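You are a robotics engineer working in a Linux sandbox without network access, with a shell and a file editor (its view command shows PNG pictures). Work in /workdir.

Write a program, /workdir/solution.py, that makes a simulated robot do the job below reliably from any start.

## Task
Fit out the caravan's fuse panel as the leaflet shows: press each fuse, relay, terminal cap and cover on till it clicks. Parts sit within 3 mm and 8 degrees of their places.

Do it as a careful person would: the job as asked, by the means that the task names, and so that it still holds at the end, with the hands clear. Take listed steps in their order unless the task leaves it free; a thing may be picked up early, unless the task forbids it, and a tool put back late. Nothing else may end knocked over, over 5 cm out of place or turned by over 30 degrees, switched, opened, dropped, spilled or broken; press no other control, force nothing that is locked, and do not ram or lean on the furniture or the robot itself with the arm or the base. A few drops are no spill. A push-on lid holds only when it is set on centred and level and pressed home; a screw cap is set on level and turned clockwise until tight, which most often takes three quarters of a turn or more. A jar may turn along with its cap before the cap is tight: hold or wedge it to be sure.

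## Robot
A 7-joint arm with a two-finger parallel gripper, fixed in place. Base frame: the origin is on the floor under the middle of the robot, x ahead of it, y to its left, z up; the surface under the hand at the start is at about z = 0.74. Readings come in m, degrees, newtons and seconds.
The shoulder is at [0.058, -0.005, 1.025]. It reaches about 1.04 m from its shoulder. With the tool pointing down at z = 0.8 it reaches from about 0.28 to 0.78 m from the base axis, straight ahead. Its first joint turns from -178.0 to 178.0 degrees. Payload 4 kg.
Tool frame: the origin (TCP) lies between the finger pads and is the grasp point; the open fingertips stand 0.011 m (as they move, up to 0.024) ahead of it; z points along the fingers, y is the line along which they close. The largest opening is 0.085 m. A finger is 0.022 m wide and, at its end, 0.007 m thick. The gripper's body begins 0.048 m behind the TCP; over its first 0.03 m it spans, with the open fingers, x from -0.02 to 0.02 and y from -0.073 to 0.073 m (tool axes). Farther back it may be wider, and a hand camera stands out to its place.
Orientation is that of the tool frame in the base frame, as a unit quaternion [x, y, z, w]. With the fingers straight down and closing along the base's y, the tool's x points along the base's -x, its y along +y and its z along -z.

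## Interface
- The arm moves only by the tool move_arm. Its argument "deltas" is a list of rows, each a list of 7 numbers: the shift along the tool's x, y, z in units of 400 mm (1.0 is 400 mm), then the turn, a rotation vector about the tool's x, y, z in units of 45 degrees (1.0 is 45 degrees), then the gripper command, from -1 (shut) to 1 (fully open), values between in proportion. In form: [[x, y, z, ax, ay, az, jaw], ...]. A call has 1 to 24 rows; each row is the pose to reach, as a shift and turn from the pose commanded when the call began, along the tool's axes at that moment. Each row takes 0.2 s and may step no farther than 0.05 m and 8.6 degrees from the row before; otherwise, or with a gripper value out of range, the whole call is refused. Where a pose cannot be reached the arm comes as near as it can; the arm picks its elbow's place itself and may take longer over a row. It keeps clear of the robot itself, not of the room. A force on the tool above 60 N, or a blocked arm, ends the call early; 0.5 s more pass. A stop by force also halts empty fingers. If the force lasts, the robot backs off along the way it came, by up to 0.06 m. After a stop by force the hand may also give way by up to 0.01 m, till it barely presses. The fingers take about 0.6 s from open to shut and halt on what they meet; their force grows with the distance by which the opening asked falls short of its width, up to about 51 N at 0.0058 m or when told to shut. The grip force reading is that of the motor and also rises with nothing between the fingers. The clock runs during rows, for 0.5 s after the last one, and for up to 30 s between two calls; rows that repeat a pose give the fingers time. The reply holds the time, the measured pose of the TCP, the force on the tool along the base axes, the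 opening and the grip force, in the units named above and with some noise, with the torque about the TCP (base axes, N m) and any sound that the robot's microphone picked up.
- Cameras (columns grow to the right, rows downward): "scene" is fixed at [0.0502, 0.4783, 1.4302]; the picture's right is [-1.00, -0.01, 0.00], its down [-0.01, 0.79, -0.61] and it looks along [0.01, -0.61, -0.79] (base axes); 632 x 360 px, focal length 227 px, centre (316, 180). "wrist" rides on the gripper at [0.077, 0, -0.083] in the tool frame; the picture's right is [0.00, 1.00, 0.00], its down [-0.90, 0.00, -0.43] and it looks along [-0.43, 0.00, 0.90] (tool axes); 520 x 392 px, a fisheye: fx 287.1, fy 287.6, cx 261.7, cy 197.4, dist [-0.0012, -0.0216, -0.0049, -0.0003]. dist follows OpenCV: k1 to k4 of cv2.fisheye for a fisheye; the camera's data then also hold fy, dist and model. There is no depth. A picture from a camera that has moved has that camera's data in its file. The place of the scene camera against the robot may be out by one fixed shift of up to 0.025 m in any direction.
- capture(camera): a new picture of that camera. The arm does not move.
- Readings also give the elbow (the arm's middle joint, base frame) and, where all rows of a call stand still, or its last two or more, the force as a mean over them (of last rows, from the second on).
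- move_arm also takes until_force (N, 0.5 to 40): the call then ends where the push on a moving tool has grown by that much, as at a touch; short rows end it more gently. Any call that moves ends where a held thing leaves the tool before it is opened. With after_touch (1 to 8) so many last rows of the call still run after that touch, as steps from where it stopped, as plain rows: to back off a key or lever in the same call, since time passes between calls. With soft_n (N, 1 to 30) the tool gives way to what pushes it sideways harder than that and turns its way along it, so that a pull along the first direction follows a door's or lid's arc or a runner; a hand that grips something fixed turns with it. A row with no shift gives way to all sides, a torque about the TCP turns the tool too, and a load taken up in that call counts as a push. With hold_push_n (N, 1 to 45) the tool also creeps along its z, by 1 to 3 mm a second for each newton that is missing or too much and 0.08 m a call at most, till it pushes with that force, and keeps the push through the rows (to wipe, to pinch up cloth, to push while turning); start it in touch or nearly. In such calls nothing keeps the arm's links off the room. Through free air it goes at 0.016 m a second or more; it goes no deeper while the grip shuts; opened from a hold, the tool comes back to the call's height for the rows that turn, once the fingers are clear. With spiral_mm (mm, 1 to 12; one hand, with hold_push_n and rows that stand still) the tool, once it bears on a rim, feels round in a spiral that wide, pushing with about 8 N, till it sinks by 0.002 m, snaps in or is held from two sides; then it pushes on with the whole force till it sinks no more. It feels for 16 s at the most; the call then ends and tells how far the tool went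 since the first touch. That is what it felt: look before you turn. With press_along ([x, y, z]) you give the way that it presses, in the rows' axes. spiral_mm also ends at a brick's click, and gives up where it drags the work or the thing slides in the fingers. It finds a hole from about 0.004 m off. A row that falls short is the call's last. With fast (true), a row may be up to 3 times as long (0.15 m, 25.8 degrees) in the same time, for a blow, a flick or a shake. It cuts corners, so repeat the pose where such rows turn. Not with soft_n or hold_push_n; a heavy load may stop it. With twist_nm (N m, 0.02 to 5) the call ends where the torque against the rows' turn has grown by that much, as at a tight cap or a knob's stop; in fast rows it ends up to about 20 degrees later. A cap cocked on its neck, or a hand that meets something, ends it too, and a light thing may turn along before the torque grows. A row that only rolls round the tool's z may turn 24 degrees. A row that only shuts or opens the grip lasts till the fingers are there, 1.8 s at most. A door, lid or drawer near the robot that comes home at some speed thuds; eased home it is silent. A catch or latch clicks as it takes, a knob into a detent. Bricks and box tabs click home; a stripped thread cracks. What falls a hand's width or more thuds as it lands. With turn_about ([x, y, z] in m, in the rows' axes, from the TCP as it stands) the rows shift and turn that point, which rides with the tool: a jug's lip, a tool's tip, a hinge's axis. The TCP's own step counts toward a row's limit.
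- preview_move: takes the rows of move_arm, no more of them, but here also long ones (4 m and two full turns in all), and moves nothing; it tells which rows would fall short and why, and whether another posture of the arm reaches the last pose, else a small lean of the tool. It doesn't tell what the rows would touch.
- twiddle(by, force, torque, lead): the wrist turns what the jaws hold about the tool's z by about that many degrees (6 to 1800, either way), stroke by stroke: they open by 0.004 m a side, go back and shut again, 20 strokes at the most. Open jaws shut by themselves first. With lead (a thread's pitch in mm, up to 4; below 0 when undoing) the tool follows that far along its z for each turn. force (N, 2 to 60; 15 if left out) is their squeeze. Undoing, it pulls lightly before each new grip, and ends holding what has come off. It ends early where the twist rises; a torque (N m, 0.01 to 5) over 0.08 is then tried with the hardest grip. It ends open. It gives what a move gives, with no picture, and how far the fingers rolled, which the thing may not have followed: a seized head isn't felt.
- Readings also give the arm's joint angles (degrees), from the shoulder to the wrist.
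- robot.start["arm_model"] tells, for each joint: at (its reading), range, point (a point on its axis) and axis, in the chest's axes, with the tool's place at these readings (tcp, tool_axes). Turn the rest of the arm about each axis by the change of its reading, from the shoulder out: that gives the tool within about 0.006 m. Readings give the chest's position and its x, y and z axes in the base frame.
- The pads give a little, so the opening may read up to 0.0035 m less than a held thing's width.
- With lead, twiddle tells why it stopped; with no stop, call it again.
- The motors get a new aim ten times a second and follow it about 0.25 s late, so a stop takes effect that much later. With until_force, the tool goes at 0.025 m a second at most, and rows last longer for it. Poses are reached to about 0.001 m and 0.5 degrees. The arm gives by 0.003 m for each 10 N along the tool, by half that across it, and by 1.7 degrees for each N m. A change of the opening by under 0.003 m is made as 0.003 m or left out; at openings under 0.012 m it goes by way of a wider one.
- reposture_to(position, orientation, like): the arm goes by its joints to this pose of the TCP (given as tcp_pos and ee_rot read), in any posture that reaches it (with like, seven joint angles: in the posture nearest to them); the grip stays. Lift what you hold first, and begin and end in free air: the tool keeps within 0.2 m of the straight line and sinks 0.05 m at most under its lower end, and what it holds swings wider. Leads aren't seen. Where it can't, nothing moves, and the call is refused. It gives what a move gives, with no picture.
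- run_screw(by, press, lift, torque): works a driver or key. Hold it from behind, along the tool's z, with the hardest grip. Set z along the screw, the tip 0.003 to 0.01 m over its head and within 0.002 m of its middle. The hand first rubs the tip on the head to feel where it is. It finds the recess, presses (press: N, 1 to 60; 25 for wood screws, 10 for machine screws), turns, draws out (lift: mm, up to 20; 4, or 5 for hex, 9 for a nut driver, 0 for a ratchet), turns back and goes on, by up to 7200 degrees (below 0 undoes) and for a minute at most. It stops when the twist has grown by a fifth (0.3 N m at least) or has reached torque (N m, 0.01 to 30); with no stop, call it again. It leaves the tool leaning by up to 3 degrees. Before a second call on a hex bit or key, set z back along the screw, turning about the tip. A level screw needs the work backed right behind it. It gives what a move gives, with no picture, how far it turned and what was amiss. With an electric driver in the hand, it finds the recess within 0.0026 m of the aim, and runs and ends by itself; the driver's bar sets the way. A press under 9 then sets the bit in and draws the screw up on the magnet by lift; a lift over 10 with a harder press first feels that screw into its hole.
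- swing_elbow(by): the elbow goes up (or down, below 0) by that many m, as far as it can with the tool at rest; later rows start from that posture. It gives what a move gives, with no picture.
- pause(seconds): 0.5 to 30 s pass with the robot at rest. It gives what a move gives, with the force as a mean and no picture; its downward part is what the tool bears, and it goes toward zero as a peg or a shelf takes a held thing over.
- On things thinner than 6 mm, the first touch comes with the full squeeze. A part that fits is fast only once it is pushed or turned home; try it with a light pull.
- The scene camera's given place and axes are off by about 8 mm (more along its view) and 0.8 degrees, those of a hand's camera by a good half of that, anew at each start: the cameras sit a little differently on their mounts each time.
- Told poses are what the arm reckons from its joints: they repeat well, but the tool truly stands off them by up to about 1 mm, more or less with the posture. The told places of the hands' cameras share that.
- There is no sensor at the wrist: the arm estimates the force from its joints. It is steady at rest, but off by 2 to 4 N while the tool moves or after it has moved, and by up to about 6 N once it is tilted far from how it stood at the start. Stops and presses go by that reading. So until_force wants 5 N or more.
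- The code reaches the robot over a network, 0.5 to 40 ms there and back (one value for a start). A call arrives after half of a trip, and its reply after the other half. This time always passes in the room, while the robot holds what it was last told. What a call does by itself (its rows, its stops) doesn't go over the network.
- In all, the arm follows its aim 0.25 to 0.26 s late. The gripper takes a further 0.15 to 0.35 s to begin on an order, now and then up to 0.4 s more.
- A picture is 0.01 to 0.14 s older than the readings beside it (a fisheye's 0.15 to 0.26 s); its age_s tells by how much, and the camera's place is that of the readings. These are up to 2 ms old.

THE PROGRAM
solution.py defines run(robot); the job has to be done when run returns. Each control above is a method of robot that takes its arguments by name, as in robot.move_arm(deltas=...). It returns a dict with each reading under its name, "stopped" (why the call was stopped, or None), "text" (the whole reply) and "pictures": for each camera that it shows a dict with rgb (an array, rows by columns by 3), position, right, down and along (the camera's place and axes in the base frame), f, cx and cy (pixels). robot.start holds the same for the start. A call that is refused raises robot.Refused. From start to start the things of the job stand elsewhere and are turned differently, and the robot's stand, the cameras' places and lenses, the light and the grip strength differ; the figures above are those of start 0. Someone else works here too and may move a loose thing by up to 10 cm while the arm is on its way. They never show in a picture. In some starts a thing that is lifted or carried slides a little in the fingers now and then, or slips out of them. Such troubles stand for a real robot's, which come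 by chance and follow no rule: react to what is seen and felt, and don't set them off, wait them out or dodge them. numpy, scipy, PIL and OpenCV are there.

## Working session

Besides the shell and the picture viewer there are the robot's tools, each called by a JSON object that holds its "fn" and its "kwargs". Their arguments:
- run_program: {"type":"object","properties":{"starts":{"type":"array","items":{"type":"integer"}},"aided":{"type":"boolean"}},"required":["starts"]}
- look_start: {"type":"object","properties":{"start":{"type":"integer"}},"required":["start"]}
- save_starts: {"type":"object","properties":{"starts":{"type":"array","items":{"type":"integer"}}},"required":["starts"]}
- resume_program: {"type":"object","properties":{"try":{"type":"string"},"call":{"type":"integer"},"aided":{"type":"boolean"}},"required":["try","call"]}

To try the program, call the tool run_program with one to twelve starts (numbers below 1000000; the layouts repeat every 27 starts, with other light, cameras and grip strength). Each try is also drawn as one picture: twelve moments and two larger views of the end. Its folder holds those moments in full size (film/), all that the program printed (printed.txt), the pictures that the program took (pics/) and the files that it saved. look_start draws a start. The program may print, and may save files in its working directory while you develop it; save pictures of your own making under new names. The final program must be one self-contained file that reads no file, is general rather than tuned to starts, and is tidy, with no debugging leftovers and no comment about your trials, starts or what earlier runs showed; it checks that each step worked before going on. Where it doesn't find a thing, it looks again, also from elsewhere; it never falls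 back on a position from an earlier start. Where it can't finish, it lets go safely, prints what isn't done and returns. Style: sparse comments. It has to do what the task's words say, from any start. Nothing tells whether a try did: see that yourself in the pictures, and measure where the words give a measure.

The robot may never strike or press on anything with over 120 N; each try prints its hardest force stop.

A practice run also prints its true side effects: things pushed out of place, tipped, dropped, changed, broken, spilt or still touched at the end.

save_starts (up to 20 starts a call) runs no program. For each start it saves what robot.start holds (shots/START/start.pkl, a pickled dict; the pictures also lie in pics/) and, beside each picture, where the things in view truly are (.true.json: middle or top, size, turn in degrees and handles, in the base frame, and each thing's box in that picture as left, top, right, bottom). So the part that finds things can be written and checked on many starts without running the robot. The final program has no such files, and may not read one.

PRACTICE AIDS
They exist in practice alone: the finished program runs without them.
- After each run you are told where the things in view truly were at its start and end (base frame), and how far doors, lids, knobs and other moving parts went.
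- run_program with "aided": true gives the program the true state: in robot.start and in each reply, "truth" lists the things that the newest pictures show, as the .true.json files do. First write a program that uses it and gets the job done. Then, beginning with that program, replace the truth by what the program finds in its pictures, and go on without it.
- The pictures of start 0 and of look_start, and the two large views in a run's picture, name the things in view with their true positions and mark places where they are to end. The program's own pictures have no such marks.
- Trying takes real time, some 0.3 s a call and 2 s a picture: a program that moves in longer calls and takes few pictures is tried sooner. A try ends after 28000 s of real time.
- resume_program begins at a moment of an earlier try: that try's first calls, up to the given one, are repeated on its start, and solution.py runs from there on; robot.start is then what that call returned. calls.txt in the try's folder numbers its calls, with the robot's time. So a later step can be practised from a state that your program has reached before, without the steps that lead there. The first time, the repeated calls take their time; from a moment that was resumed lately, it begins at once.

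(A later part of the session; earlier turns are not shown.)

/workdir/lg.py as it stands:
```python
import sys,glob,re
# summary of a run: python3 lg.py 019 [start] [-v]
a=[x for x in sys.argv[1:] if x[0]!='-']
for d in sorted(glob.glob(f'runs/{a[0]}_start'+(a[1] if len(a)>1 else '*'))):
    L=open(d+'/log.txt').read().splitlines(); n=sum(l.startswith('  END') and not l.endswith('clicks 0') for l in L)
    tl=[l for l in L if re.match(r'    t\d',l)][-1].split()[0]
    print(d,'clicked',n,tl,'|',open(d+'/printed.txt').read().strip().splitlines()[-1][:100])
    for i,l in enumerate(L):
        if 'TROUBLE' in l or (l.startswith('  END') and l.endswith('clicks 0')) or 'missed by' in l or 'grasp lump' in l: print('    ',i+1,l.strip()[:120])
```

{"fn": "run_program", "kwargs": {"starts": [14,15,16,17,18,19,20,21,22,23,24,25]}}

```text
start 14: the program ran to its end; ended at 926 s after 711 calls; force stops 0; side effects: none; picture: runs/019_start14/film.png
truly, at the start (base frame, m): red fuse middle [0.449, 0.062, 0.743], turned -102.0 degrees; orange fuse middle [0.619, 0.204, 0.743], turned -118.0 degrees; red fuse middle [0.373, 0.421, 0.743], turned -41.0 degrees; yellow fuse middle [0.694, -0.313, 0.743], turned 175.0 degrees; blue fuse middle [0.674, -0.244, 0.743], turned 81.0 degrees; green fuse middle [0.655, 0.155, 0.743], turned 101.0 degrees; orange fuse middle [0.457, -0.188, 0.743], turned 106.0 degrees; yellow fuse middle [0.471, 0.219, 0.743], turned 130.0 degrees; red fuse middle [0.406, -0.354, 0.743], turned -98.0 degrees; black relay middle [0.37, -0.006, 0.748], turned 42.0 degrees; purple relay middle [0.58, -0.398, 0.748], turned 99.0 degrees; black relay middle [0.706, -0.403, 0.748], turned 79.0 degrees; red terminal cap middle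 [0.785, -0.27, 0.751], turned -19.0 degrees; black terminal cap middle [0.698, -0.066, 0.751], turned -101.0 degrees; fuse cover middle [0.627, 0.467, 0.752], turned 86.0 degrees; fuse cover middle [0.724, 0.397, 0.752], turned 134.0 degrees
truly, at the end (base frame, m): red fuse middle [0.58, 0.158, 0.778], turned -90.0 degrees; orange fuse middle [0.58, 0.132, 0.779], turned -90.0 degrees; blue fuse middle [0.58, 0.106, 0.778], turned -90.0 degrees; red fuse middle [0.58, 0.08, 0.779], turned -90.0 degrees; yellow fuse middle [0.52, 0.08, 0.778], turned -90.0 degrees; blue fuse middle [0.519, 0.158, 0.779], turned -90.0 degrees; green fuse middle [0.52, 0.132, 0.779], turned -90.0 degrees; orange fuse middle [0.52, 0.106, 0.779], turned -90.0 degrees; yellow fuse middle [0.58, 0.054, 0.778], turned -90.0 degrees; red fuse middle [0.52, 0.054, 0.778], turned -90.0 degrees; black relay middle [0.594, -0.002, 0.787], turned -90.0 degrees; purple relay middle [0.55, -0.002, 0.787], turned -90.0 degrees; black relay middle [0.505, -0.002, 0.787], turned -90.0 degrees; red terminal cap middle [0.58, -0.058, 0.779], turned 52.0 degrees; black terminal cap middle [0.52, -0.058, 0.779], turned -134.0 degrees; fuse cover middle [0.52, 0.106, 0.781], turned 90.0 degrees
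Every part has clicked home.

start 15: the program ran to its end; ended at 1252 s after 903 calls; force stops 0; side effects: none; picture: runs/019_start15/film.png
truly, at the start (base frame, m): red fuse middle [0.754, 0.083, 0.743], turned 49.0 degrees; orange fuse middle [0.727, 0.157, 0.743], turned -173.0 degrees; blue fuse middle [0.474, 0.095, 0.743], turned -173.0 degrees; red fuse middle [0.697, 0.05, 0.743], turned 139.0 degrees; yellow fuse middle [0.583, -0.405, 0.743], turned 25.0 degrees; green fuse middle [0.524, 0.37, 0.743], turned 43.0 degrees; orange fuse middle [0.772, -0.259, 0.743], turned -122.0 degrees; yellow fuse middle [0.476, 0.282, 0.743], turned -29.0 degrees; red fuse middle [0.472, 0.17, 0.743], turned 68.0 degrees; black relay middle [0.498, -0.219, 0.748], turned 7.0 degrees; purple relay middle [0.703, -0.058, 0.748], turned -154.0 degrees; black relay middle [0.652, -0.381, 0.748], turned 41.0 degrees; red terminal cap middle [0.623, -0.082, 0.751], turned -180.0 degrees; fuse cover middle [0.674, 0.359, 0.752], turned 69.0 degrees; fuse cover middle [0.82, 0.4, 0.752], turned 147.0 degrees; fuse holder middle [0.575, -0.185, 0.746], turned -90.0 degrees
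truly, at the end (base frame, m): orange fuse middle [0.63, 0.182, 0.778], turned -90.0 degrees; blue fuse middle [0.63, 0.156, 0.778], turned -90.0 degrees; red fuse middle [0.63, 0.13, 0.778], turned -90.0 degrees; yellow fuse middle [0.63, 0.104, 0.779], turned -90.0 degrees; red fuse middle [0.63, 0.208, 0.779], turned -90.0 degrees; black relay middle [0.644, 0.048, 0.787], turned -90.0 degrees; purple relay middle [0.6, 0.048, 0.787], turned -90.0 degrees; black relay middle [0.556, 0.049, 0.787], turned -90.0 degrees; black terminal cap middle [0.57, -0.008, 0.779], turned -13.0 degrees; fuse cover middle [0.63, 0.156, 0.781], turned 90.0 degrees; fuse cover middle [0.822, 0.403, 0.752], turned 146.0 degrees; fuse holder middle [0.575, 0.385, 0.746], turned -90.0 degrees; fuse panel leaflet middle [0.881, 0.074, 0.873], turned -92.0 degrees
blue fuse in place 1 of the front row: the fingers did not close on it squarely
blue fuse in place 1 of the front row: the part slipped out of the fingers
black relay in socket 3: the part slipped out of the fingers
cover of the front row: the arm did not get through
cover of the front row: the arm did not get through
cover of the front row: the fingers did not close on it squarely
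cover of the front row: it does not lie where it was expected
cover of the front row: it does not lie where it was expected
cover of the front row: it does not lie where it was expected
cover of the front row: it does not lie where it was expected
cover of the front row: it does not lie where it was expected
cover of the front row: it does not lie where it was expected
cover of the front row: it does not lie where it was expected
cover of the front row: it does not lie where it was expected
cover of the front row: it does not lie where it was expected
cover of the front row: it does not lie where it was expected
cover of the front row: it does not lie where it was expected
Not done: cover of the front row

start 16: the program ran to its end; ended at 1007 s after 812 calls; force stops 0; side effects: none; picture: runs/019_start16/film.png
truly, at the start (base frame, m): red fuse middle [0.403, -0.316, 0.743], turned -98.0 degrees; orange fuse middle [0.437, -0.271, 0.743], turned -60.0 degrees; blue fuse middle [0.432, -0.146, 0.743], turned 84.0 degrees; red fuse middle [0.693, -0.236, 0.743], turned 147.0 degrees; yellow fuse middle [0.138, -0.623, 0.743], turned -121.0 degrees; blue fuse middle [0.302, -0.445, 0.743], turned 82.0 degrees; green fuse middle [0.623, -0.099, 0.743], turned -63.0 degrees; orange fuse middle [0.273, -0.49, 0.743], turned -44.0 degrees; yellow fuse middle [0.55, -0.27, 0.745], turned 145.0 degrees; red fuse middle [0.178, -0.801, 0.743], turned 117.0 degrees; black relay middle [0.184, -0.497, 0.748], turned -152.0 degrees; purple relay middle [0.425, -0.581, 0.748], turned -4.0 degrees; black relay middle [0.219, -0.773, 0.748], turned -13.0 degrees; red terminal cap middle [0.249, -0.413, 0.751], turned 11.0 degrees; black terminal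 cap middle [0.168, -0.549, 0.751], turned -22.0 degrees; fuse cover middle [0.588, -0.405, 0.752], turned 60.0 degrees
truly, at the end (base frame, m): red fuse middle [0.557, -0.334, 0.779], turned -135.0 degrees; orange fuse middle [0.539, -0.352, 0.779], turned -135.0 degrees; blue fuse middle [0.515, -0.291, 0.779], turned -135.0 degrees; red fuse middle [0.502, -0.389, 0.779], turned -135.0 degrees; yellow fuse middle [0.46, -0.347, 0.779], turned -135.0 degrees; blue fuse middle [0.52, -0.371, 0.778], turned -135.0 degrees; green fuse middle [0.496, -0.31, 0.779], turned -135.0 degrees; orange fuse middle [0.478, -0.328, 0.778], turned -135.0 degrees; yellow fuse middle [0.483, -0.407, 0.778], turned -135.0 degrees; red fuse middle [0.441, -0.365, 0.779], turned -135.0 degrees; black relay middle [0.453, -0.457, 0.787], turned -135.0 degrees; purple relay middle [0.423, -0.425, 0.787], turned -135.0 degrees; black relay middle [0.391, -0.394, 0.787], turned 45.0 degrees; red terminal cap middle [0.404, -0.487, 0.779], turned 1.0 degrees; black terminal cap middle [0.362, -0.444, 0.779], turned -3.0 degrees; fuse cover middle [0.52, -0.371, 0.781], turned 45.0 degrees
black relay in socket 3: the part slipped out of the fingers
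cover of the front row: it did not click
Every part has clicked home.

start 17: the program ran to its end; ended at 1237 s after 993 calls; force stops 0; side effects: none; picture: runs/019_start17/film.png
truly, at the start (base frame, m): red fuse middle [0.693, 0.204, 0.743], turned -49.0 degrees; orange fuse middle [0.699, 0.367, 0.743], turned 60.0 degrees; blue fuse middle [0.407, 0.664, 0.743], turned 2.0 degrees; red fuse middle [0.425, 0.416, 0.743], turned -71.0 degrees; yellow fuse middle [0.316, -0.088, 0.743], turned -113.0 degrees; blue fuse middle [0.429, -0.04, 0.743], turned -53.0 degrees; green fuse middle [0.357, 0.307, 0.743], turned 75.0 degrees; orange fuse middle [0.404, 0.259, 0.743], turned 115.0 degrees; yellow fuse middle [0.542, 0.665, 0.743], turned -160.0 degrees; red fuse middle [0.63, 0.06, 0.743], turned -86.0 degrees; black relay middle [0.587, -0.158, 0.748], turned -77.0 degrees; purple relay middle [0.713, -0.111, 0.748], turned 150.0 degrees; black relay middle [0.662, -0.254, 0.748], turned 158.0 degrees; red terminal cap middle [0.472, 0.071, 0.751], turned 88.0 degrees; black terminal cap middle [0.672, 0.152, 0.751], turned -34.0 degrees; fuse cover middle [0.595, 0.546, 0.752], turned -81.0 degrees
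truly, at the end (base frame, m): red fuse middle [0.58, 0.28, 0.78], turned -90.0 degrees; orange fuse middle [0.58, 0.332, 0.778], turned -90.0 degrees; blue fuse middle [0.52, 0.358, 0.78], turned -90.0 degrees; red fuse middle [0.58, 0.358, 0.778], turned -90.0 degrees; yellow fuse middle [0.52, 0.28, 0.778], turned -90.0 degrees; blue fuse middle [0.58, 0.306, 0.779], turned -90.0 degrees; green fuse middle [0.52, 0.332, 0.779], turned -90.0 degrees; orange fuse middle [0.52, 0.306, 0.779], turned -90.0 degrees; yellow fuse middle [0.58, 0.254, 0.778], turned -90.0 degrees; red fuse middle [0.52, 0.254, 0.78], turned -90.0 degrees; black relay middle [0.594, 0.198, 0.787], turned -90.0 degrees; purple relay middle [0.549, 0.198, 0.787], turned -90.0 degrees; black relay middle [0.506, 0.198, 0.786], turned 90.0 degrees; red terminal cap middle [0.58, 0.142, 0.779], turned 45.0 degrees; black terminal cap middle [0.52, 0.142, 0.779], turned -76.0 degrees; fuse cover middle [0.58, 0.306, 0.781], turned -90.0 degrees
yellow fuse in place 4 of the front row: the fingers did not close on it squarely
purple relay in socket 2: the part slipped out of the fingers
black relay in socket 3: the part slipped out of the fingers
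cover of the back row: there is no free way
cover of the back row: the part slipped out of the fingers
cover of the back row: there is no free way
cover of the front row: the fingers did not close on it squarely
cover of the front row: the fingers did not close on it squarely
cover of the front row: the fingers did not close on it squarely
cover of the front row: the fingers did not close on it squarely
cover of the front row: it does not lie where it was expected
cover of the front row: the fingers did not close on it squarely
cover of the front row: the fingers did not close on it squarely
cover of the front row: it does not lie where it was expected
cover of the front row: it does not lie where it was expected
cover of the front row: it does not lie where it was expected
cover of the front row: it does not lie where it was expected
cover of the front row: it does not lie where it was expected
cover of the front row: it does not lie where it was expected
cover of the front row: it does not lie where it was expected
Not done: cover of the front row

start 18: the program ran to its end; ended at 944 s after 723 calls; force stops 0; side effects: none; picture: runs/019_start18/film.png
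truly, at the start (base frame, m): red fuse middle [0.453, -0.292, 0.743], turned -69.0 degrees; orange fuse middle [0.627, 0.367, 0.743], turned 78.0 degrees; blue fuse middle [0.392, 0.146, 0.743], turned 25.0 degrees; red fuse middle [0.678, 0.157, 0.743], turned 59.0 degrees; yellow fuse middle [0.453, -0.356, 0.743], turned 71.0 degrees; blue fuse middle [0.681, -0.348, 0.743], turned -91.0 degrees; green fuse middle [0.817, 0.128, 0.743], turned 39.0 degrees; orange fuse middle [0.547, -0.462, 0.743], turned -97.0 degrees; yellow fuse middle [0.441, 0.263, 0.743], turned -154.0 degrees; red fuse middle [0.383, -0.461, 0.743], turned 76.0 degrees; black relay middle [0.694, -0.032, 0.748], turned 136.0 degrees; purple relay middle [0.358, -0.318, 0.748], turned 45.0 degrees; black relay middle [0.674, -0.196, 0.748], turned -14.0 degrees; red terminal cap middle [0.684, -0.107, 0.751], turned 170.0 degrees; black terminal cap middle [0.388, -0.382, 0.751], turned -74.0 degrees; fuse cover middle [0.61, 0.242, 0.752], turned -83.0 degrees
truly, at the end (base frame, m): red fuse middle [0.58, -0.02, 0.778], turned -90.0 degrees; orange fuse middle [0.58, 0.032, 0.778], turned -90.0 degrees; blue fuse middle [0.58, 0.006, 0.779], turned -90.0 degrees; red fuse middle [0.58, 0.058, 0.778], turned -90.0 degrees; yellow fuse middle [0.58, -0.046, 0.778], turned -90.0 degrees; blue fuse middle [0.52, 0.058, 0.779], turned -90.0 degrees; green fuse middle [0.52, 0.032, 0.779], turned -90.0 degrees; orange fuse middle [0.52, 0.006, 0.778], turned -90.0 degrees; yellow fuse middle [0.52, -0.02, 0.778], turned -90.0 degrees; red fuse middle [0.52, -0.046, 0.779], turned -90.0 degrees; black relay middle [0.506, -0.102, 0.787], turned -90.0 degrees; purple relay middle [0.55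, -0.102, 0.787], turned -90.0 degrees; black relay middle [0.594, -0.102, 0.787], turned -90.0 degrees; red terminal cap middle [0.58, -0.158, 0.779], turned 156.0 degrees; black terminal cap middle [0.52, -0.158, 0.779], turned -60.0 degrees; fuse cover middle [0.58, 0.006, 0.781], turned -90.0 degrees
orange fuse in place 3 of the front row: it does not sit in the fingers as planned
Every part has clicked home.

start 19: the program ran to its end; ended at 931 s after 726 calls; force stops 0; side effects: none; picture: runs/019_start19/film.png
truly, at the start (base frame, m): red fuse middle [0.438, -0.282, 0.743], turned 124.0 degrees; orange fuse middle [0.329, 0.006, 0.743], turned -162.0 degrees; blue fuse middle [0.6, 0.198, 0.743], turned 22.0 degrees; red fuse middle [0.436, 0.038, 0.743], turned -2.0 degrees; yellow fuse middle [0.473, -0.353, 0.743], turned -138.0 degrees; green fuse middle [0.598, 0.269, 0.743], turned -94.0 degrees; orange fuse middle [0.702, -0.426, 0.743], turned -8.0 degrees; yellow fuse middle [0.683, 0.069, 0.743], turned -104.0 degrees; red fuse middle [0.672, -0.305, 0.743], turned 70.0 degrees; black relay middle [0.696, -0.19, 0.748], turned -174.0 degrees; purple relay middle [0.41, -0.157, 0.748], turned 114.0 degrees; black relay middle [0.697, -0.241, 0.748], turned -167.0 degrees; red terminal cap middle [0.738, -0.405, 0.751], turned -24.0 degrees; black terminal cap middle [0.394, -0.268, 0.751], turned -80.0 degrees; fuse cover middle [0.528, 0.401, 0.752], turned -176.0 degrees; fuse cover middle [0.816, 0.315, 0.752], turned -63.0 degrees
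truly, at the end (base frame, m): red fuse middle [0.58, -0.02, 0.778], turned -90.0 degrees; orange fuse middle [0.58, 0.032, 0.778], turned -90.0 degrees; blue fuse middle [0.58, 0.006, 0.778], turned -90.0 degrees; red fuse middle [0.58, 0.058, 0.779], turned -90.0 degrees; yellow fuse middle [0.52, -0.02, 0.778], turned -90.0 degrees; blue fuse middle [0.52, 0.058, 0.779], turned -90.0 degrees; green fuse middle [0.52, 0.032, 0.779], turned -90.0 degrees; orange fuse middle [0.52, 0.006, 0.778], turned -90.0 degrees; yellow fuse middle [0.58, -0.046, 0.779], turned -90.0 degrees; red fuse middle [0.52, -0.046, 0.778], turned -90.0 degrees; black relay middle [0.594, -0.102, 0.787], turned -90.0 degrees; purple relay middle [0.55, -0.102, 0.787], turned -90.0 degrees; black relay middle [0.506, -0.101, 0.787], turned -90.0 degrees; red terminal cap middle [0.58, -0.158, 0.779], turned -64.0 degrees; black terminal cap middle [0.52, -0.158, 0.779], turned -75.0 degrees; fuse cover middle [0.52, 0.006, 0.781], turned 90.0 degrees
blue fuse in place 3 of the back row: the part slipped out of the fingers
cover of the back row: the fingers did not close on it squarely
cover of the back row: the fingers did not close on it squarely
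Every part has clicked home.

start 20: the program ran to its end; ended at 1017 s after 813 calls; force stops 0; side effects: none; picture: runs/019_start20/film.png
truly, at the start (base frame, m): red fuse middle [0.485, -0.414, 0.743], turned 34.0 degrees; orange fuse middle [0.615, 0.147, 0.743], turned 35.0 degrees; blue fuse middle [0.434, -0.004, 0.743], turned 79.0 degrees; red fuse middle [0.424, 0.245, 0.743], turned 150.0 degrees; yellow fuse middle [0.683, -0.159, 0.743], turned 170.0 degrees; blue fuse middle [0.682, -0.237, 0.743], turned -9.0 degrees; orange fuse middle [0.419, -0.291, 0.743], turned -160.0 degrees; black relay middle [0.671, -0.548, 0.748], turned 59.0 degrees; purple relay middle [0.424, -0.358, 0.748], turned -107.0 degrees; black relay middle [0.593, -0.233, 0.748], turned 91.0 degrees; red terminal cap middle [0.44, -0.554, 0.751], turned 174.0 degrees; black terminal cap middle [0.686, -0.374, 0.751], turned -66.0 degrees; fuse cover middle [0.677, 0.205, 0.752], turned 91.0 degrees; fuse cover middle [0.678, 0.334, 0.752], turned -160.0 degrees; fuse holder middle [0.525, -0.335, 0.746], turned -90.0 degrees; relay holder middle [0.61, -0.33, 0.747], turned -90.0 degrees
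truly, at the end (base frame, m): red fuse middle [0.52, -0.046, 0.778], turned -90.0 degrees; orange fuse middle [0.58, 0.032, 0.779], turned -90.0 degrees; blue fuse middle [0.58, 0.006, 0.778], turned -90.0 degrees; red fuse middle [0.58, -0.02, 0.779], turned -90.0 degrees; yellow fuse middle [0.52, -0.02, 0.779], turned -90.0 degrees; blue fuse middle [0.52, 0.058, 0.779], turned -90.0 degrees; green fuse middle [0.52, 0.032, 0.778], turned -90.0 degrees; orange fuse middle [0.52, 0.006, 0.779], turned -90.0 degrees; yellow fuse middle [0.58, -0.046, 0.779], turned -90.0 degrees; red fuse middle [0.58, 0.058, 0.779], turned -90.0 degrees; black relay middle [0.506, -0.102, 0.787], turned -90.0 degrees; purple relay middle [0.55, -0.102, 0.787], turned -90.0 degrees; black relay middle [0.594, -0.102, 0.787], turned -90.0 degrees; red terminal cap middle [0.58, -0.158, 0.779], turned -166.0 degrees; black terminal cap middle [0.52, -0.158, 0.779], turned -75.0 degrees; fuse cover middle [0.58, 0.006, 0.781], turned 90.0 degrees
black relay in socket 3: the fingers did not close on it squarely
black relay in socket 3: the part slipped out of the fingers
Every part has clicked home.

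start 21: the program ran to its end; ended at 955 s after 757 calls; force stops 0; side effects: none; picture: runs/019_start21/film.png
truly, at the start (base frame, m): red fuse middle [0.705, -0.325, 0.743], turned 61.0 degrees; orange fuse middle [0.47, 0.394, 0.743], turned 86.0 degrees; blue fuse middle [0.662, 0.105, 0.743], turned 75.0 degrees; red fuse middle [0.69, 0.162, 0.743], turned -128.0 degrees; yellow fuse middle [0.781, -0.346, 0.743], turned -178.0 degrees; blue fuse middle [0.37, -0.074, 0.743], turned -60.0 degrees; green fuse middle [0.459, 0.161, 0.743], turned -57.0 degrees; orange fuse middle [0.665, -0.124, 0.743], turned 143.0 degrees; yellow fuse middle [0.396, 0.148, 0.743], turned -109.0 degrees; red fuse middle [0.635, -0.357, 0.743], turned 0.0 degrees; black relay middle [0.671, -0.268, 0.748], turned -13.0 degrees; purple relay middle [0.589, -0.237, 0.752], turned 173.0 degrees; black relay middle [0.436, -0.039, 0.748], turned -19.0 degrees; red terminal cap middle [0.553, -0.428, 0.751], turned 96.0 degrees; black terminal cap middle [0.584, -0.504, 0.751], turned -12.0 degrees; fuse cover middle [0.664, 0.356, 0.752], turned -101.0 degrees
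truly, at the end (base frame, m): red fuse middle [0.58, 0.03, 0.779], turned -90.0 degrees; orange fuse middle [0.52, 0.056, 0.779], turned -90.0 degrees; blue fuse middle [0.58, 0.056, 0.779], turned -90.0 degrees; red fuse middle [0.58, 0.108, 0.778], turned -90.0 degrees; yellow fuse middle [0.52, 0.03, 0.779], turned -90.0 degrees; blue fuse middle [0.52, 0.108, 0.778], turned -90.0 degrees; green fuse middle [0.52, 0.082, 0.778], turned -90.0 degrees; orange fuse middle [0.58, 0.082, 0.779], turned -90.0 degrees; yellow fuse middle [0.58, 0.004, 0.779], turned -90.0 degrees; red fuse middle [0.52, 0.004, 0.778], turned -90.0 degrees; black relay middle [0.506, -0.052, 0.787], turned -90.0 degrees; purple relay middle [0.55, -0.051, 0.787], turned -90.0 degrees; black relay middle [0.594, -0.051, 0.787], turned -90.0 degrees; red terminal cap middle [0.58, -0.108, 0.779], turned 105.0 degrees; black terminal cap middle [0.52, -0.108, 0.779], turned 3.0 degrees; fuse cover middle [0.58, 0.056, 0.781], turned -90.0 degrees
red fuse in place 5 of the front row: the fingers did not close on it squarely
Every part has clicked home.

start 22: the program ran to its end; ended at 985 s after 758 calls; force stops 0; side effects: none; picture: runs/019_start22/film.png
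truly, at the start (base frame, m): red fuse middle [0.391, -0.125, 0.743], turned 159.0 degrees; orange fuse middle [0.45, -0.154, 0.743], turned 15.0 degrees; blue fuse middle [0.333, 0.18, 0.743], turned 48.0 degrees; red fuse middle [0.68, 0.336, 0.743], turned -3.0 degrees; yellow fuse middle [0.674, -0.533, 0.743], turned -126.0 degrees; blue fuse middle [0.701, -0.267, 0.743], turned -13.0 degrees; green fuse middle [0.692, 0.194, 0.743], turned -159.0 degrees; orange fuse middle [0.46, -0.098, 0.743], turned 178.0 degrees; yellow fuse middle [0.445, 0.137, 0.743], turned 99.0 degrees; red fuse middle [0.325, -0.291, 0.743], turned -3.0 degrees; black relay middle [0.619, -0.456, 0.748], turned 7.0 degrees; purple relay middle [0.364, -0.187, 0.748], turned 105.0 degrees; black relay middle [0.685, -0.15, 0.748], turned 84.0 degrees; red terminal cap middle [0.54, -0.477, 0.751], turned -11.0 degrees; black terminal cap middle [0.647, -0.204, 0.751], turned -110.0 degrees; fuse cover middle [0.429, 0.031, 0.752], turned -98.0 degrees
truly, at the end (base frame, m): red fuse middle [0.58, 0.058, 0.779], turned -90.0 degrees; orange fuse middle [0.52, 0.006, 0.778], turned -90.0 degrees; blue fuse middle [0.52, 0.058, 0.779], turned -90.0 degrees; red fuse middle [0.58, -0.02, 0.778], turned -90.0 degrees; yellow fuse middle [0.52, -0.02, 0.779], turned 90.0 degrees; blue fuse middle [0.58, 0.006, 0.778], turned -90.0 degrees; green fuse middle [0.52, 0.032, 0.778], turned -90.0 degrees; orange fuse middle [0.58, 0.032, 0.778], turned -90.0 degrees; yellow fuse middle [0.58, -0.046, 0.779], turned -90.0 degrees; red fuse middle [0.52, -0.046, 0.778], turned -90.0 degrees; black relay middle [0.506, -0.102, 0.787], turned -90.0 degrees; purple relay middle [0.55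, -0.102, 0.787], turned -90.0 degrees; black relay middle [0.594, -0.102, 0.787], turned -90.0 degrees; red terminal cap middle [0.58, -0.158, 0.779], turned -9.0 degrees; black terminal cap middle [0.52, -0.158, 0.779], turned -120.0 degrees; fuse cover middle [0.58, 0.006, 0.781], turned -90.0 degrees
blue fuse in place 1 of the front row: the part slipped out of the fingers
blue fuse in place 1 of the front row: the part slipped out of the fingers
Every part has clicked home.

start 23: the program ran to its end; ended at 944 s after 733 calls; force stops 0; side effects: none; picture: runs/019_start23/film.png
truly, at the start (base frame, m): red fuse middle [0.668, 0.021, 0.743], turned -51.0 degrees; orange fuse middle [0.507, 0.263, 0.743], turned -120.0 degrees; blue fuse middle [0.714, 0.127, 0.743], turned 85.0 degrees; red fuse middle [0.619, 0.391, 0.743], turned 80.0 degrees; blue fuse middle [0.715, 0.076, 0.743], turned 53.0 degrees; green fuse middle [0.648, 0.422, 0.743], turned -14.0 degrees; orange fuse middle [0.496, 0.056, 0.743], turned -138.0 degrees; yellow fuse middle [0.496, 0.563, 0.743], turned -178.0 degrees; red fuse middle [0.742, -0.267, 0.743], turned -117.0 degrees; black relay middle [0.503, -0.21, 0.748], turned -92.0 degrees; purple relay middle [0.601, -0.237, 0.748], turned -158.0 degrees; black relay middle [0.517, 0.01, 0.748], turned -135.0 degrees; red terminal cap middle [0.531, -0.289, 0.751], turned 33.0 degrees; black terminal cap middle [0.428, 0.047, 0.751], turned -53.0 degrees; fuse cover middle [0.456, 0.197, 0.752], turned 83.0 degrees; fuse cover middle [0.752, 0.587, 0.752], turned -87.0 degrees
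truly, at the end (base frame, m): red fuse middle [0.63, 0.23, 0.779], turned -90.0 degrees; orange fuse middle [0.63, 0.282, 0.778], turned -90.0 degrees; blue fuse middle [0.63, 0.256, 0.778], turned -90.0 degrees; red fuse middle [0.63, 0.308, 0.779], turned -90.0 degrees; yellow fuse middle [0.63, 0.204, 0.779], turned -90.0 degrees; blue fuse middle [0.57, 0.308, 0.779], turned -90.0 degrees; green fuse middle [0.57, 0.282, 0.778], turned -90.0 degrees; orange fuse middle [0.57, 0.256, 0.779], turned -90.0 degrees; yellow fuse middle [0.57, 0.23, 0.779], turned -90.0 degrees; red fuse middle [0.57, 0.204, 0.779], turned 90.0 degrees; black relay middle [0.556, 0.148, 0.787], turned -90.0 degrees; purple relay middle [0.6, 0.148, 0.787], turned -90.0 degrees; black relay middle [0.644, 0.148, 0.787], turned -90.0 degrees; red terminal cap middle [0.63, 0.092, 0.779], turned 24.0 degrees; black terminal cap middle [0.57, 0.092, 0.779], turned -83.0 degrees; fuse cover middle [0.63, 0.256, 0.781], turned 90.0 degrees
green fuse in place 2 of the front row: the part slipped out of the fingers
red fuse in place 5 of the front row: the part slipped out of the fingers
Every part has clicked home.

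start 24: the program ran to its end; ended at 1007 s after 792 calls; force stops 0; side effects: none; picture: runs/019_start24/film.png
truly, at the start (base frame, m): red fuse middle [0.77, -0.201, 0.743], turned 159.0 degrees; orange fuse middle [0.71, 0.26, 0.743], turned -154.0 degrees; blue fuse middle [0.69, 0.315, 0.743], turned 151.0 degrees; red fuse middle [0.692, 0.433, 0.743], turned 127.0 degrees; yellow fuse middle [0.408, 0.049, 0.743], turned -160.0 degrees; blue fuse middle [0.558, -0.094, 0.743], turned -157.0 degrees; green fuse middle [0.473, 0.484, 0.743], turned 24.0 degrees; orange fuse middle [0.407, -0.003, 0.743], turned 40.0 degrees; yellow fuse middle [0.462, 0.169, 0.743], turned -12.0 degrees; red fuse middle [0.692, 0.146, 0.743], turned -52.0 degrees; black relay middle [0.452, -0.053, 0.748], turned -85.0 degrees; purple relay middle [0.579, -0.017, 0.748], turned -87.0 degrees; black relay middle [0.686, -0.05, 0.748], turned 35.0 degrees; red terminal cap middle [0.672, -0.245, 0.751], turned -38.0 degrees; black terminal cap middle [0.342, -0.147, 0.751], turned -153.0 degrees; fuse cover middle [0.395, 0.293, 0.752], turned 103.0 degrees
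truly, at the end (base frame, m): red fuse middle [0.52, 0.154, 0.779], turned -90.0 degrees; orange fuse middle [0.58, 0.232, 0.779], turned -90.0 degrees; blue fuse middle [0.58, 0.206, 0.778], turned -90.0 degrees; red fuse middle [0.58, 0.18, 0.778], turned -90.0 degrees; yellow fuse middle [0.52, 0.18, 0.778], turned -90.0 degrees; blue fuse middle [0.52, 0.258, 0.779], turned -90.0 degrees; green fuse middle [0.52, 0.232, 0.778], turned -90.0 degrees; orange fuse middle [0.52, 0.206, 0.778], turned -90.0 degrees; yellow fuse middle [0.58, 0.154, 0.779], turned -90.0 degrees; red fuse middle [0.58, 0.258, 0.778], turned -90.0 degrees; black relay middle [0.594, 0.099, 0.787], turned -90.0 degrees; purple relay middle [0.55, 0.099, 0.787], turned -90.0 degrees; black relay middle [0.506, 0.098, 0.787], turned -90.0 degrees; red terminal cap middle [0.58, 0.042, 0.779], turned -45.0 degrees; black terminal cap middle [0.52, 0.042, 0.779], turned -156.0 degrees; fuse cover middle [0.58, 0.206, 0.781], turned 90.0 degrees
green fuse in place 2 of the front row: it does not sit in the fingers as planned
black relay in socket 1: the part slipped out of the fingers
Every part has clicked home.

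start 25: the program ran to its end; ended at 936 s after 732 calls; force stops 0; side effects: none; picture: runs/019_start25/film.png
truly, at the start (base frame, m): red fuse middle [0.651, -0.013, 0.743], turned 56.0 degrees; orange fuse middle [0.464, 0.249, 0.743], turned 69.0 degrees; blue fuse middle [0.653, 0.078, 0.743], turned 160.0 degrees; red fuse middle [0.651, 0.165, 0.743], turned 132.0 degrees; blue fuse middle [0.57, -0.1, 0.745], turned -15.0 degrees; green fuse middle [0.538, 0.459, 0.743], turned -69.0 degrees; orange fuse middle [0.649, -0.131, 0.743], turned -12.0 degrees; yellow fuse middle [0.404, 0.117, 0.743], turned 109.0 degrees; red fuse middle [0.678, 0.035, 0.743], turned 14.0 degrees; black relay middle [0.376, -0.15, 0.748], turned -168.0 degrees; purple relay middle [0.668, -0.364, 0.748], turned -18.0 degrees; black relay middle [0.736, -0.291, 0.748], turned -43.0 degrees; red terminal cap middle [0.472, -0.326, 0.751], turned 149.0 degrees; black terminal cap middle [0.711, -0.414, 0.751], turned -150.0 degrees; fuse cover middle [0.594, 0.336, 0.752], turned -74.0 degrees; fuse cover middle [0.701, 0.339, 0.752], turned -90.0 degrees
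truly, at the end (base frame, m): red fuse middle [0.52, 0.054, 0.779], turned -90.0 degrees; orange fuse middle [0.58, 0.132, 0.778], turned -90.0 degrees; blue fuse middle [0.58, 0.106, 0.779], turned -90.0 degrees; red fuse middle [0.58, 0.158, 0.778], turned -90.0 degrees; yellow fuse middle [0.58, 0.054, 0.778], turned -90.0 degrees; blue fuse middle [0.52, 0.158, 0.778], turned -90.0 degrees; green fuse middle [0.52, 0.132, 0.778], turned -90.0 degrees; orange fuse middle [0.52, 0.106, 0.779], turned -90.0 degrees; yellow fuse middle [0.52, 0.08, 0.778], turned -90.0 degrees; red fuse middle [0.58, 0.08, 0.778], turned -90.0 degrees; black relay middle [0.594, -0.002, 0.788], turned -90.0 degrees; purple relay middle [0.55, -0.002, 0.787], turned -90.0 degrees; black relay middle [0.506, -0.002, 0.787], turned -90.0 degrees; red terminal cap middle [0.58, -0.058, 0.779], turned 165.0 degrees; black terminal cap middle [0.52, -0.058, 0.779], turned 163.0 degrees; fuse cover middle [0.58, 0.106, 0.781], turned -90.0 degrees
Every part has clicked home.
```

```bash
cd /workdir && cp -r src src_019 && python3 lg.py 019 | awk '!/does not lie/' | cut -c1-150; grep -v "^    t[0-9]" runs/019_start15/log.txt | awk '/SEAT cover of the front/{f=1} f' | grep -v "rejected\|slide\|press" | cut -c1-200 | head -50
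```

```text
runs/019_start14 clicked 17 t926.0 | Every part has clicked home.
     996 missed by [-1.7 -0.1 -2.7] [0.1 0.1 0.1]
     1001 missed by [1.5 0.9 3. ] [-0.   0.4  0.1]
runs/019_start15 clicked 16 t1251.7 | Not done: cover of the front row
     419 grasp lump to stage cost 3.7 axis 1 lean 24 roll -125 [ 0.7985 -0.1952  0.7664] 0.03529 True
     428 TROUBLE blue fuse in place 1 of the front row the fingers did not close on it squarely
     445 missed by [-1.2 -1.1 -2.7] [ 0.  -0.3 -0. ]
     454 missed by [-56.8 -31.3  10. ] [-0.8  1.7 27.4]
     455 TROUBLE blue fuse in place 1 of the front row the part slipped out of the fingers
     1015 TROUBLE black relay in socket 3 the part slipped out of the fingers
     1230 missed by [-0.1 -2.7 -2. ] [ 0.3 -0.1  0.1]
     1232 missed by [-1.   3.   2.2] [-0.1 -0.1  0. ]
     1233 TROUBLE cover of the front row the arm did not get through
     1236 missed by [ 1.8 -2.8 -2.2] [ 0.2 -0.  -0. ]
     1238 missed by [-1.1  2.2  2.3] [-0.1  0.   0.1]
     1239 TROUBLE cover of the front row the arm did not get through
     1254 missed by [ 1.3 -2.4 -2.7] [ 0.  -0.1  0.1]
     1261 missed by [-1.7  2.2  2.7] [-0.1  0.  -0. ]
     1262 TROUBLE cover of the front row the fingers did not close on it squarely
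runs/019_start16 clicked 17 t1006.8 | Every part has clicked home.
     957 missed by [-1.2 -1.8 -3.2] [ 0.2 -0.1  0.1]
     965 missed by [-264.8   81.9   53.7] [  2.7  13.4 147.4]
     966 TROUBLE black relay in socket 3 the part slipped out of the fingers
     1305 END cover of the front row height 3.5 clicks 0
     1306 TROUBLE cover of the front row it did not click
runs/019_start17 clicked 16 t1237.0 | Not done: cover of the front row
     689 TROUBLE yellow fuse in place 4 of the front row the fingers did not close on it squarely
     922 missed by [-53.5 -28.4   0.3] [-0.2 -0.3 19.3]
     923 TROUBLE purple relay in socket 2 the part slipped out of the fingers
     1027 missed by [-421.6  -17.7    0.2] [ -0.6   0.  116. ]
     1028 TROUBLE black relay in socket 3 the part slipped out of the fingers
     1291 TROUBLE cover of the back row there is no free way
     1295 TROUBLE cover of the back row the part slipped out of the fingers
     1297 TROUBLE cover of the back row there is no free way
     1300 missed by [-6.1  2.  11.6] [0.3 0.4 0. ]
     1394 TROUBLE cover of the front row the fingers did not close on it squarely
     1418 TROUBLE cover of the front row the fingers did not close on it squarely
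     1439 TROUBLE cover of the front row the fingers did not close on it squarely
     1459 TROUBLE cover of the front row the fingers did not close on it squarely
     1493 TROUBLE cover of the front row the fingers did not close on it squarely
     1513 TROUBLE cover of the front row the fingers did not close on it squarely
     1608 missed by [ 4.1 -1.8  6.2] [-0.2 -0.5  0. ]
runs/019_start18 clicked 17 t944.3 | Every part has clicked home.
     504 grasp lump to stage cost 3.9 axis 1 lean 36 roll -60 [0.8131 0.131  0.7658] 0.03529 True
     633 TROUBLE orange fuse in place 3 of the front row it does not sit in the fingers as planned
runs/019_start19 clicked 17 t931.5 | Every part has clicked home.
     251 TROUBLE blue fuse in place 3 of the back row the part slipped out of the fingers
     1074 TROUBLE cover of the back row the fingers did not close on it squarely
     1093 TROUBLE cover of the back row the fingers did not close on it squarely
runs/019_start20 clicked 17 t1017.3 | Every part has clicked home.
     960 missed by [ 0.4 -2.  -3.5] [ 0.2  0.1 -0.2]
     967 TROUBLE black relay in socket 3 the fingers did not close on it squarely
     978 grasp lump to stage cost 2.8 axis 1 lean 24 roll -28 [ 0.6665 -0.5415  0.765 ] 0.05032 True
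     980 missed by [ 1.5 -1.5 -2.5] [ 0.2 -0.   0. ]
     1009 missed by [-1.2  2.6 -0.5] [-0.1 -0.2 25.3]
     1010 TROUBLE black relay in socket 3 the part slipped out of the fingers
runs/019_start21 clicked 17 t954.6 | Every part has clicked home.
     782 TROUBLE red fuse in place 5 of the front row the fingers did not close on it squarely
runs/019_start22 clicked 17 t984.9 | Every part has clicked home.
     442 TROUBLE blue fuse in place 1 of the front row the part slipped out of the fingers
     465 TROUBLE blue fuse in place 1 of the front row the part slipped out of the fingers
     468 missed by [-0.3  2.  24.8] [0.3 0.2 0.1]
     681 missed by [ 2.5 -0.3 -1.9] [-0.1  0.4  0.2]
     690 grasp lump to stage cost 3.5 axis 1 lean 24 roll -29 [ 0.6745 -0.5318  0.7664] 0.03529 True
runs/019_start23 clicked 17 t944.0 | Every part has clicked home.
     536 missed by [  5.4 -25.8   0.1] [-0.1  0.  -5.4]
     537 TROUBLE green fuse in place 2 of the front row the part slipped out of the fingers
     781 missed by [-181.3  351.2  -57.1] [-9.9 -1.4 39.7]
     782 TROUBLE red fuse in place 5 of the front row the part slipped out of the fingers
     1047 missed by [-1.   1.4 -3. ] [-0.5  0.   0. ]
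runs/019_start24 clicked 17 t1006.5 | Every part has clicked home.
     317 grasp lump to stage cost 2.8 axis 1 lean 12 roll -4 [0.6939 0.4335 0.7657] 0.03529 True
     589 TROUBLE green fuse in place 2 of the front row it does not sit in the fingers as planned
     913 missed by [-123.7   16.    -0.7] [  0.1  -0.1 111. ]
     914 TROUBLE black relay in socket 1 the part slipped out of the fingers
runs/019_start25 clicked 17 t936.1 | Every part has clicked home.
     444 grasp lump to stage cost 6.1 axis 1 lean 0 roll -48 [ 0.5739 -0.1052  0.764 ] 0.03029 True
SEAT cover of the front row 1011
    missed by [-0.1 -2.7 -2. ] [ 0.3 -0.1  0.1]
    missed by [-1.   3.   2.2] [-0.1 -0.1  0. ]
  TROUBLE cover of the front row the arm did not get through
    missed by [ 1.8 -2.8 -2.2] [ 0.2 -0.  -0. ]
    missed by [-1.1  2.2  2.3] [-0.1  0.   0.1]
  TROUBLE cover of the front row the arm did not get through
   picture 111
   picture 112
   seen clear fuse cover at [0.8197 0.4005 0.7525] yaw 146.7 up [0. 0. 1.] q 0.98 n 24240
   picture 113
   refit clear fuse cover at [0.8199 0.4002 0.7525] yaw 147.0 up [0. 0. 1.] q 0.97 n 8586 moved [ 0.2842 -0.2926  0.    ]
  grasp fuse cover to stage cost 5.8 axis 1 lean 31 roll -66 [0.8053 0.4008 0.7728] 0.041 True
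    missed by [ 1.3 -2.4 -2.7] [ 0.  -0.1  0.1]
   height at grasp -0.83
    missed by [-1.7  2.2  2.7] [-0.1  0.  -0. ]
  TROUBLE cover of the front row the fingers did not close on it squarely
   picture 114
   picture 115
   seen clear fuse cover at [0.8222 0.4022 0.7525] yaw 145.9 up [0. 0. 1.] q 0.96 n 23919
   picture 116
   refit clear fuse cover at [0.8147 0.4074 0.7525] yaw 146.0 up [0. 0. 1.] q 0.88 n 8302 moved [-7.5036  5.1718  0.    ]
  TROUBLE cover of the front row it does not lie where it was expected
   picture 117
   picture 118
   seen clear fuse cover at [0.8219 0.4022 0.7525] yaw 145.9 up [0. 0. 1.] q 0.97 n 24134
   picture 119
   refit clear fuse cover at [0.815  0.4074 0.7525] yaw 146.1 up [0. 0. 1.] q 0.89 n 8125 moved [-6.8362  5.2483  0.    ]
  TROUBLE cover of the front row it does not lie where it was expected
   picture 120
   picture 121
   seen clear fuse cover at [0.8222 0.4023 0.7525] yaw 146.1 up [0. 0. 1.] q 0.96 n 24241
   picture 122
   refit clear fuse cover at [0.8154 0.4073 0.7525] yaw 146.0 up [0. 0. 1.] q 0.83 n 8159 moved [-6.8284  5.0259  0.    ]
  TROUBLE cover of the front row it does not lie where it was expected
   picture 123
   picture 124
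   seen clear fuse cover at [0.8222 0.4023 0.7525] yaw 145.9 up [0. 0. 1.] q 0.94 n 24072
   picture 125
   refit clear fuse cover at [0.8143 0.4074 0.7525] yaw 146.1 up [0. 0. 1.] q 0.89 n 8239 moved [-7.9653  5.1018  0.    ]
  TROUBLE cover of the front row it does not lie where it was expected
   picture 126
   picture 127
   seen clear fuse cover at [0.8221 0.4023 0.7525] yaw 146.0 up [0. 0. 1.] q 0.96 n 23854
   picture 128
   refit clear fuse cover at [0.8158 0.4074 0.7525] yaw 146.1 up [0. 0. 1.] q 0.80 n 8091 moved [-6.3082  5.1085  0.    ]
  TROUBLE cover of the front row it does not lie where it was expected
   picture 129
   picture 130
   seen clear fuse cover at [0.822  0.4021 0.7525] yaw 146.0 up [0. 0. 1.] q 0.90 n 24249
```

```bash
cd /workdir && for x in "15 1262" "17 1394" "17 1418" "19 1074" "19 1093" "15 428" "17 689" "20 967" "21 782"; do set -- $x; echo "== $x"; sed -n "$(($2-16)),$2p" runs/019_start$1/log.txt | grep -v "picture\|ended early\|missed" | tail -9 | cut -c1-150 | grep -v "^    t.*w0.0[48].* g0"; done
```

```text
== 15 1262
  grasp fuse cover to stage cost 5.8 axis 1 lean 31 roll -66 [0.8053 0.4008 0.7728] 0.041 True
    t1028.9 [0.805, 0.4003, 0.772] F[-4.1, -3.4, 2.6] w0.0408 g1.4 q[43, 77, 38, 35, -27, 47, -65]  
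   height at grasp -0.83
    t1030.6 [0.8066, 0.4016, 0.7756] F[-2.3, -0.1, 5.5] w0.034 g48.5 q[43, 76, 38, 35, -27, 46, -64]  
    t1031.3 [0.8062, 0.4009, 0.7764] F[-2.6, -1.0, 2.2] w0.0332 g46.2 q[43, 76, 38, 36, -26, 46, -64]  
  TROUBLE cover of the front row the fingers did not close on it squarely
== 17 1394
   refit clear fuse cover at [0.7164 0.5169 0.7549] yaw 175.7 up [-0.   -0.47  0.88] q 0.98 n 8830 moved [ 0.7697 -2.0279  0.    ]
  grasp fuse cover to stage cost 2.0 axis 1 lean 30 roll -45 [0.7108 0.5072 0.7734] 0.041 False
   height at grasp 0.6052
    t1021.6 [0.711, 0.507, 0.7738] F[0.8, 0.7, 0.0] w0.0267 g0.4 q[34, 70, 6, 43, -28, 43, -24]  
  TROUBLE cover of the front row the fingers did not close on it squarely
== 17 1418
   refit clear fuse cover at [0.716  0.5041 0.7525] yaw -2.3 up [0. 0. 1.] q 0.70 n 8380 moved [0.3566 2.0955 0.    ]
  grasp fuse cover direct cost 3.6 axis 1 lean 24 roll -41 [0.6984 0.5048 0.775 ] 0.041 False
   height at grasp 0.1803
    t1040.0 [0.6986, 0.505, 0.7753] F[0.2, -0.7, -1.1] w0.0267 g0.0 q[49, 79, 25, 22, -7, 64, -47]  
  TROUBLE cover of the front row the fingers did not close on it squarely
== 19 1074
  grasp fuse cover to stage cost 3.9 axis 1 lean 20 roll -85 [0.8096 0.3118 0.7705] 0.041 True
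    t830.6 [0.8098, 0.312, 0.7694] F[-1.7, 1.0, 3.1] w0.0413 g1.0 q[28, 74, 28, 33, -33, 57, -74]  
   height at grasp -1.142
    t832.2 [0.8103, 0.3124, 0.7728] F[-0.5, 1.3, 5.2] w0.0339 g33.8 q[28, 74, 27, 33, -33, 57, -73]  
    t832.9 [0.8102, 0.3123, 0.7736] F[-1.0, 0.9, 3.0] w0.0331 g31.5 q[28, 74, 27, 34, -33, 57, -73]  
  TROUBLE cover of the back row the fingers did not close on it squarely
== 19 1093
  grasp fuse cover to stage cost 4.6 axis 1 lean 20 roll 95 [0.8105 0.3126 0.7705] 0.041 True
   height at grasp -1.242
    t850.4 [0.8123, 0.3136, 0.7732] F[-1.9, 0.4, 5.7] w0.0335 g33.3 q[21, 74, -3, 31, 1, 55, 96]  
    t851.1 [0.8122, 0.3136, 0.7732] F[-1.6, 0.6, 1.5] w0.0335 g32.9 q[21, 74, -3, 31, 1, 55, 96]  
  TROUBLE cover of the back row the fingers did not close on it squarely
== 15 428
    t355.7 [0.7843, -0.2078, 0.8202] F[-0.2, -1.6, -2.0] w0.0356 g0.0 q[-21, 67, 12, 39, -36, 67, -103]  
    t356.6 [0.7987, -0.1948, 0.7793] F[-1.1, -2.2, -1.1] w0.0356 g0.1 q[-20, 72, 12, 37, -36, 65, -103]  
    t358.0 [0.7982, -0.1952, 0.7656] F[-1.4, -1.7, 2.5] w0.0356 g0.5 q[-20, 72, 12, 37, -37, 64, -103]  
   height at grasp -0.76
    t359.3 [0.7987, -0.195, 0.7661] F[-2.2, -1.8, 2.3] w0.0 g40.6 q[-20, 72, 12, 37, -37, 64, -103]  
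    t360.1 [0.7987, -0.195, 0.7661] F[-0.5, -2.4, -1.0] w0.0 g41.0 q[-20, 72, 12, 37, -37, 64, -103]  
    t361.2 [0.7986, -0.195, 0.7659] F[-0.7, -2.5, -1.6] w0.0348 g0.1 q[-20, 72, 12, 37, -37, 64, -103]  
    t362.4 [0.7982, -0.1951, 0.7968] F[0.4, -3.3, -1.5] w0.0348 g0.1 q[-20, 70, 12, 36, -36, 66, -104]  
  TROUBLE blue fuse in place 1 of the front row the fingers did not close on it squarely
== 17 689
   refit yellow fuse at [ 0.3151 -0.0892  0.7426] yaw -113.5 up [1.   0.   0.05] q 0.75 n 536 moved [-0.0472 -1.263   0.    ]
  grasp fuse direct cost 6.5 axis 1 lean 65 roll -99 [ 0.3235 -0.0699  0.7602] 0.0291 True
    t512.4 [0.3234, -0.0696, 0.7725] F[1.6, -3.2, 1.8] w0.0287 g0.1 q[54, 72, 40, 110, 5, 58, -137]  
    t514.3 [0.3238, -0.07, 0.7594] F[1.1, -2.9, 2.3] w0.0287 g0.6 q[53, 73, 39, 109, 5, 58, -139]  stopped in row 4: the force on the tool changed by 
   height at grasp -0.8367
    t516.4 [0.3228, -0.0704, 0.7596] F[2.0, -3.0, 1.0] w0.0 g44.2 q[53, 73, 39, 109, 5, 57, -139]  
    t517.5 [0.3228, -0.0704, 0.7596] F[2.0, -3.0, 0.8] w0.0287 g0.0 q[53, 73, 39, 109, 5, 57, -139]  
    t518.6 [0.3228, -0.0707, 0.7896] F[1.3, -3.1, 1.0] w0.0287 g0.0 q[54, 69, 41, 111, 7, 59, -138]  
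  TROUBLE yellow fuse in place 4 of the front row the fingers did not close on it squarely
== 20 967
   refit black relay at [ 0.672  -0.5473  0.748 ] yaw 57.8 up [1. 0. 0.] q 0.83 n 1953 moved [1.1457 0.4791 0.    ]
  grasp relay to stage cost 6.6 axis 1 lean 20 roll -80 [ 0.6621 -0.5482  0.7696] 0.033 True
    t743.3 [0.6624, -0.5489, 0.7956] F[-0.3, -0.8, 2.8] w0.0332 g0.1 q[-39, 73, 21, 30, -27, 60, -70]  
    t745.6 [0.6617, -0.5475, 0.769] F[-1.5, -0.4, 2.6] w0.0332 g0.2 q[-39, 75, 21, 30, -28, 58, -69]  stopped in row 8: the force on the tool changed 
   height at grasp -0.6409
    t746.8 [0.6617, -0.5476, 0.7694] F[-0.8, -0.7, 1.1] w0.0257 g47.1 q[-39, 74, 21, 31, -28, 58, -70]  
    t748.4 [0.6608, -0.5472, 0.7693] F[0.3, -1.2, 0.0] w0.0327 g0.1 q[-39, 74, 21, 31, -28, 58, -70]  
    t749.6 [0.6609, -0.5481, 0.7996] F[0.1, -0.3, -1.1] w0.0327 g0.0 q[-39, 73, 21, 30, -27, 61, -71]  
  TROUBLE black relay in socket 3 the fingers did not close on it squarely
== 21 782
   refit red fuse at [ 0.6357 -0.3565  0.7426] yaw 1.1 up [1.   0.   0.05] q 0.93 n 587 moved [1.5147 0.0474 0.    ]
  grasp fuse to stage cost 1.6 axis 1 lean 0 roll -147 [ 0.6327 -0.3566  0.7643] 0.0291 True
    t593.4 [0.6334, -0.357, 0.7768] F[-1.6, 0.4, 1.5] w0.0297 g0.1 q[-16, 71, 52, 47, -50, 78, -127]  
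    t595.0 [0.6328, -0.3557, 0.7634] F[1.4, -0.2, 4.7] w0.0297 g0.1 q[-16, 72, 51, 48, -50, 76, -126]  stopped in row 4: the force on the tool changed
   height at grasp -0.8945
    t596.2 [0.6329, -0.3556, 0.7637] F[0.2, 0.0, 4.0] w0.0 g37.0 q[-16, 72, 51, 48, -50, 76, -126]  
    t597.3 [0.6324, -0.3567, 0.7635] F[-1.7, 0.9, 3.9] w0.0288 g0.3 q[-16, 72, 51, 48, -50, 76, -126]  
    t598.4 [0.6336, -0.3557, 0.7935] F[0.6, -1.3, 1.1] w0.0288 g0.2 q[-16, 70, 52, 47, -49, 79, -127]  
  TROUBLE red fuse in place 5 of the front row the fingers did not close on it squarely
```

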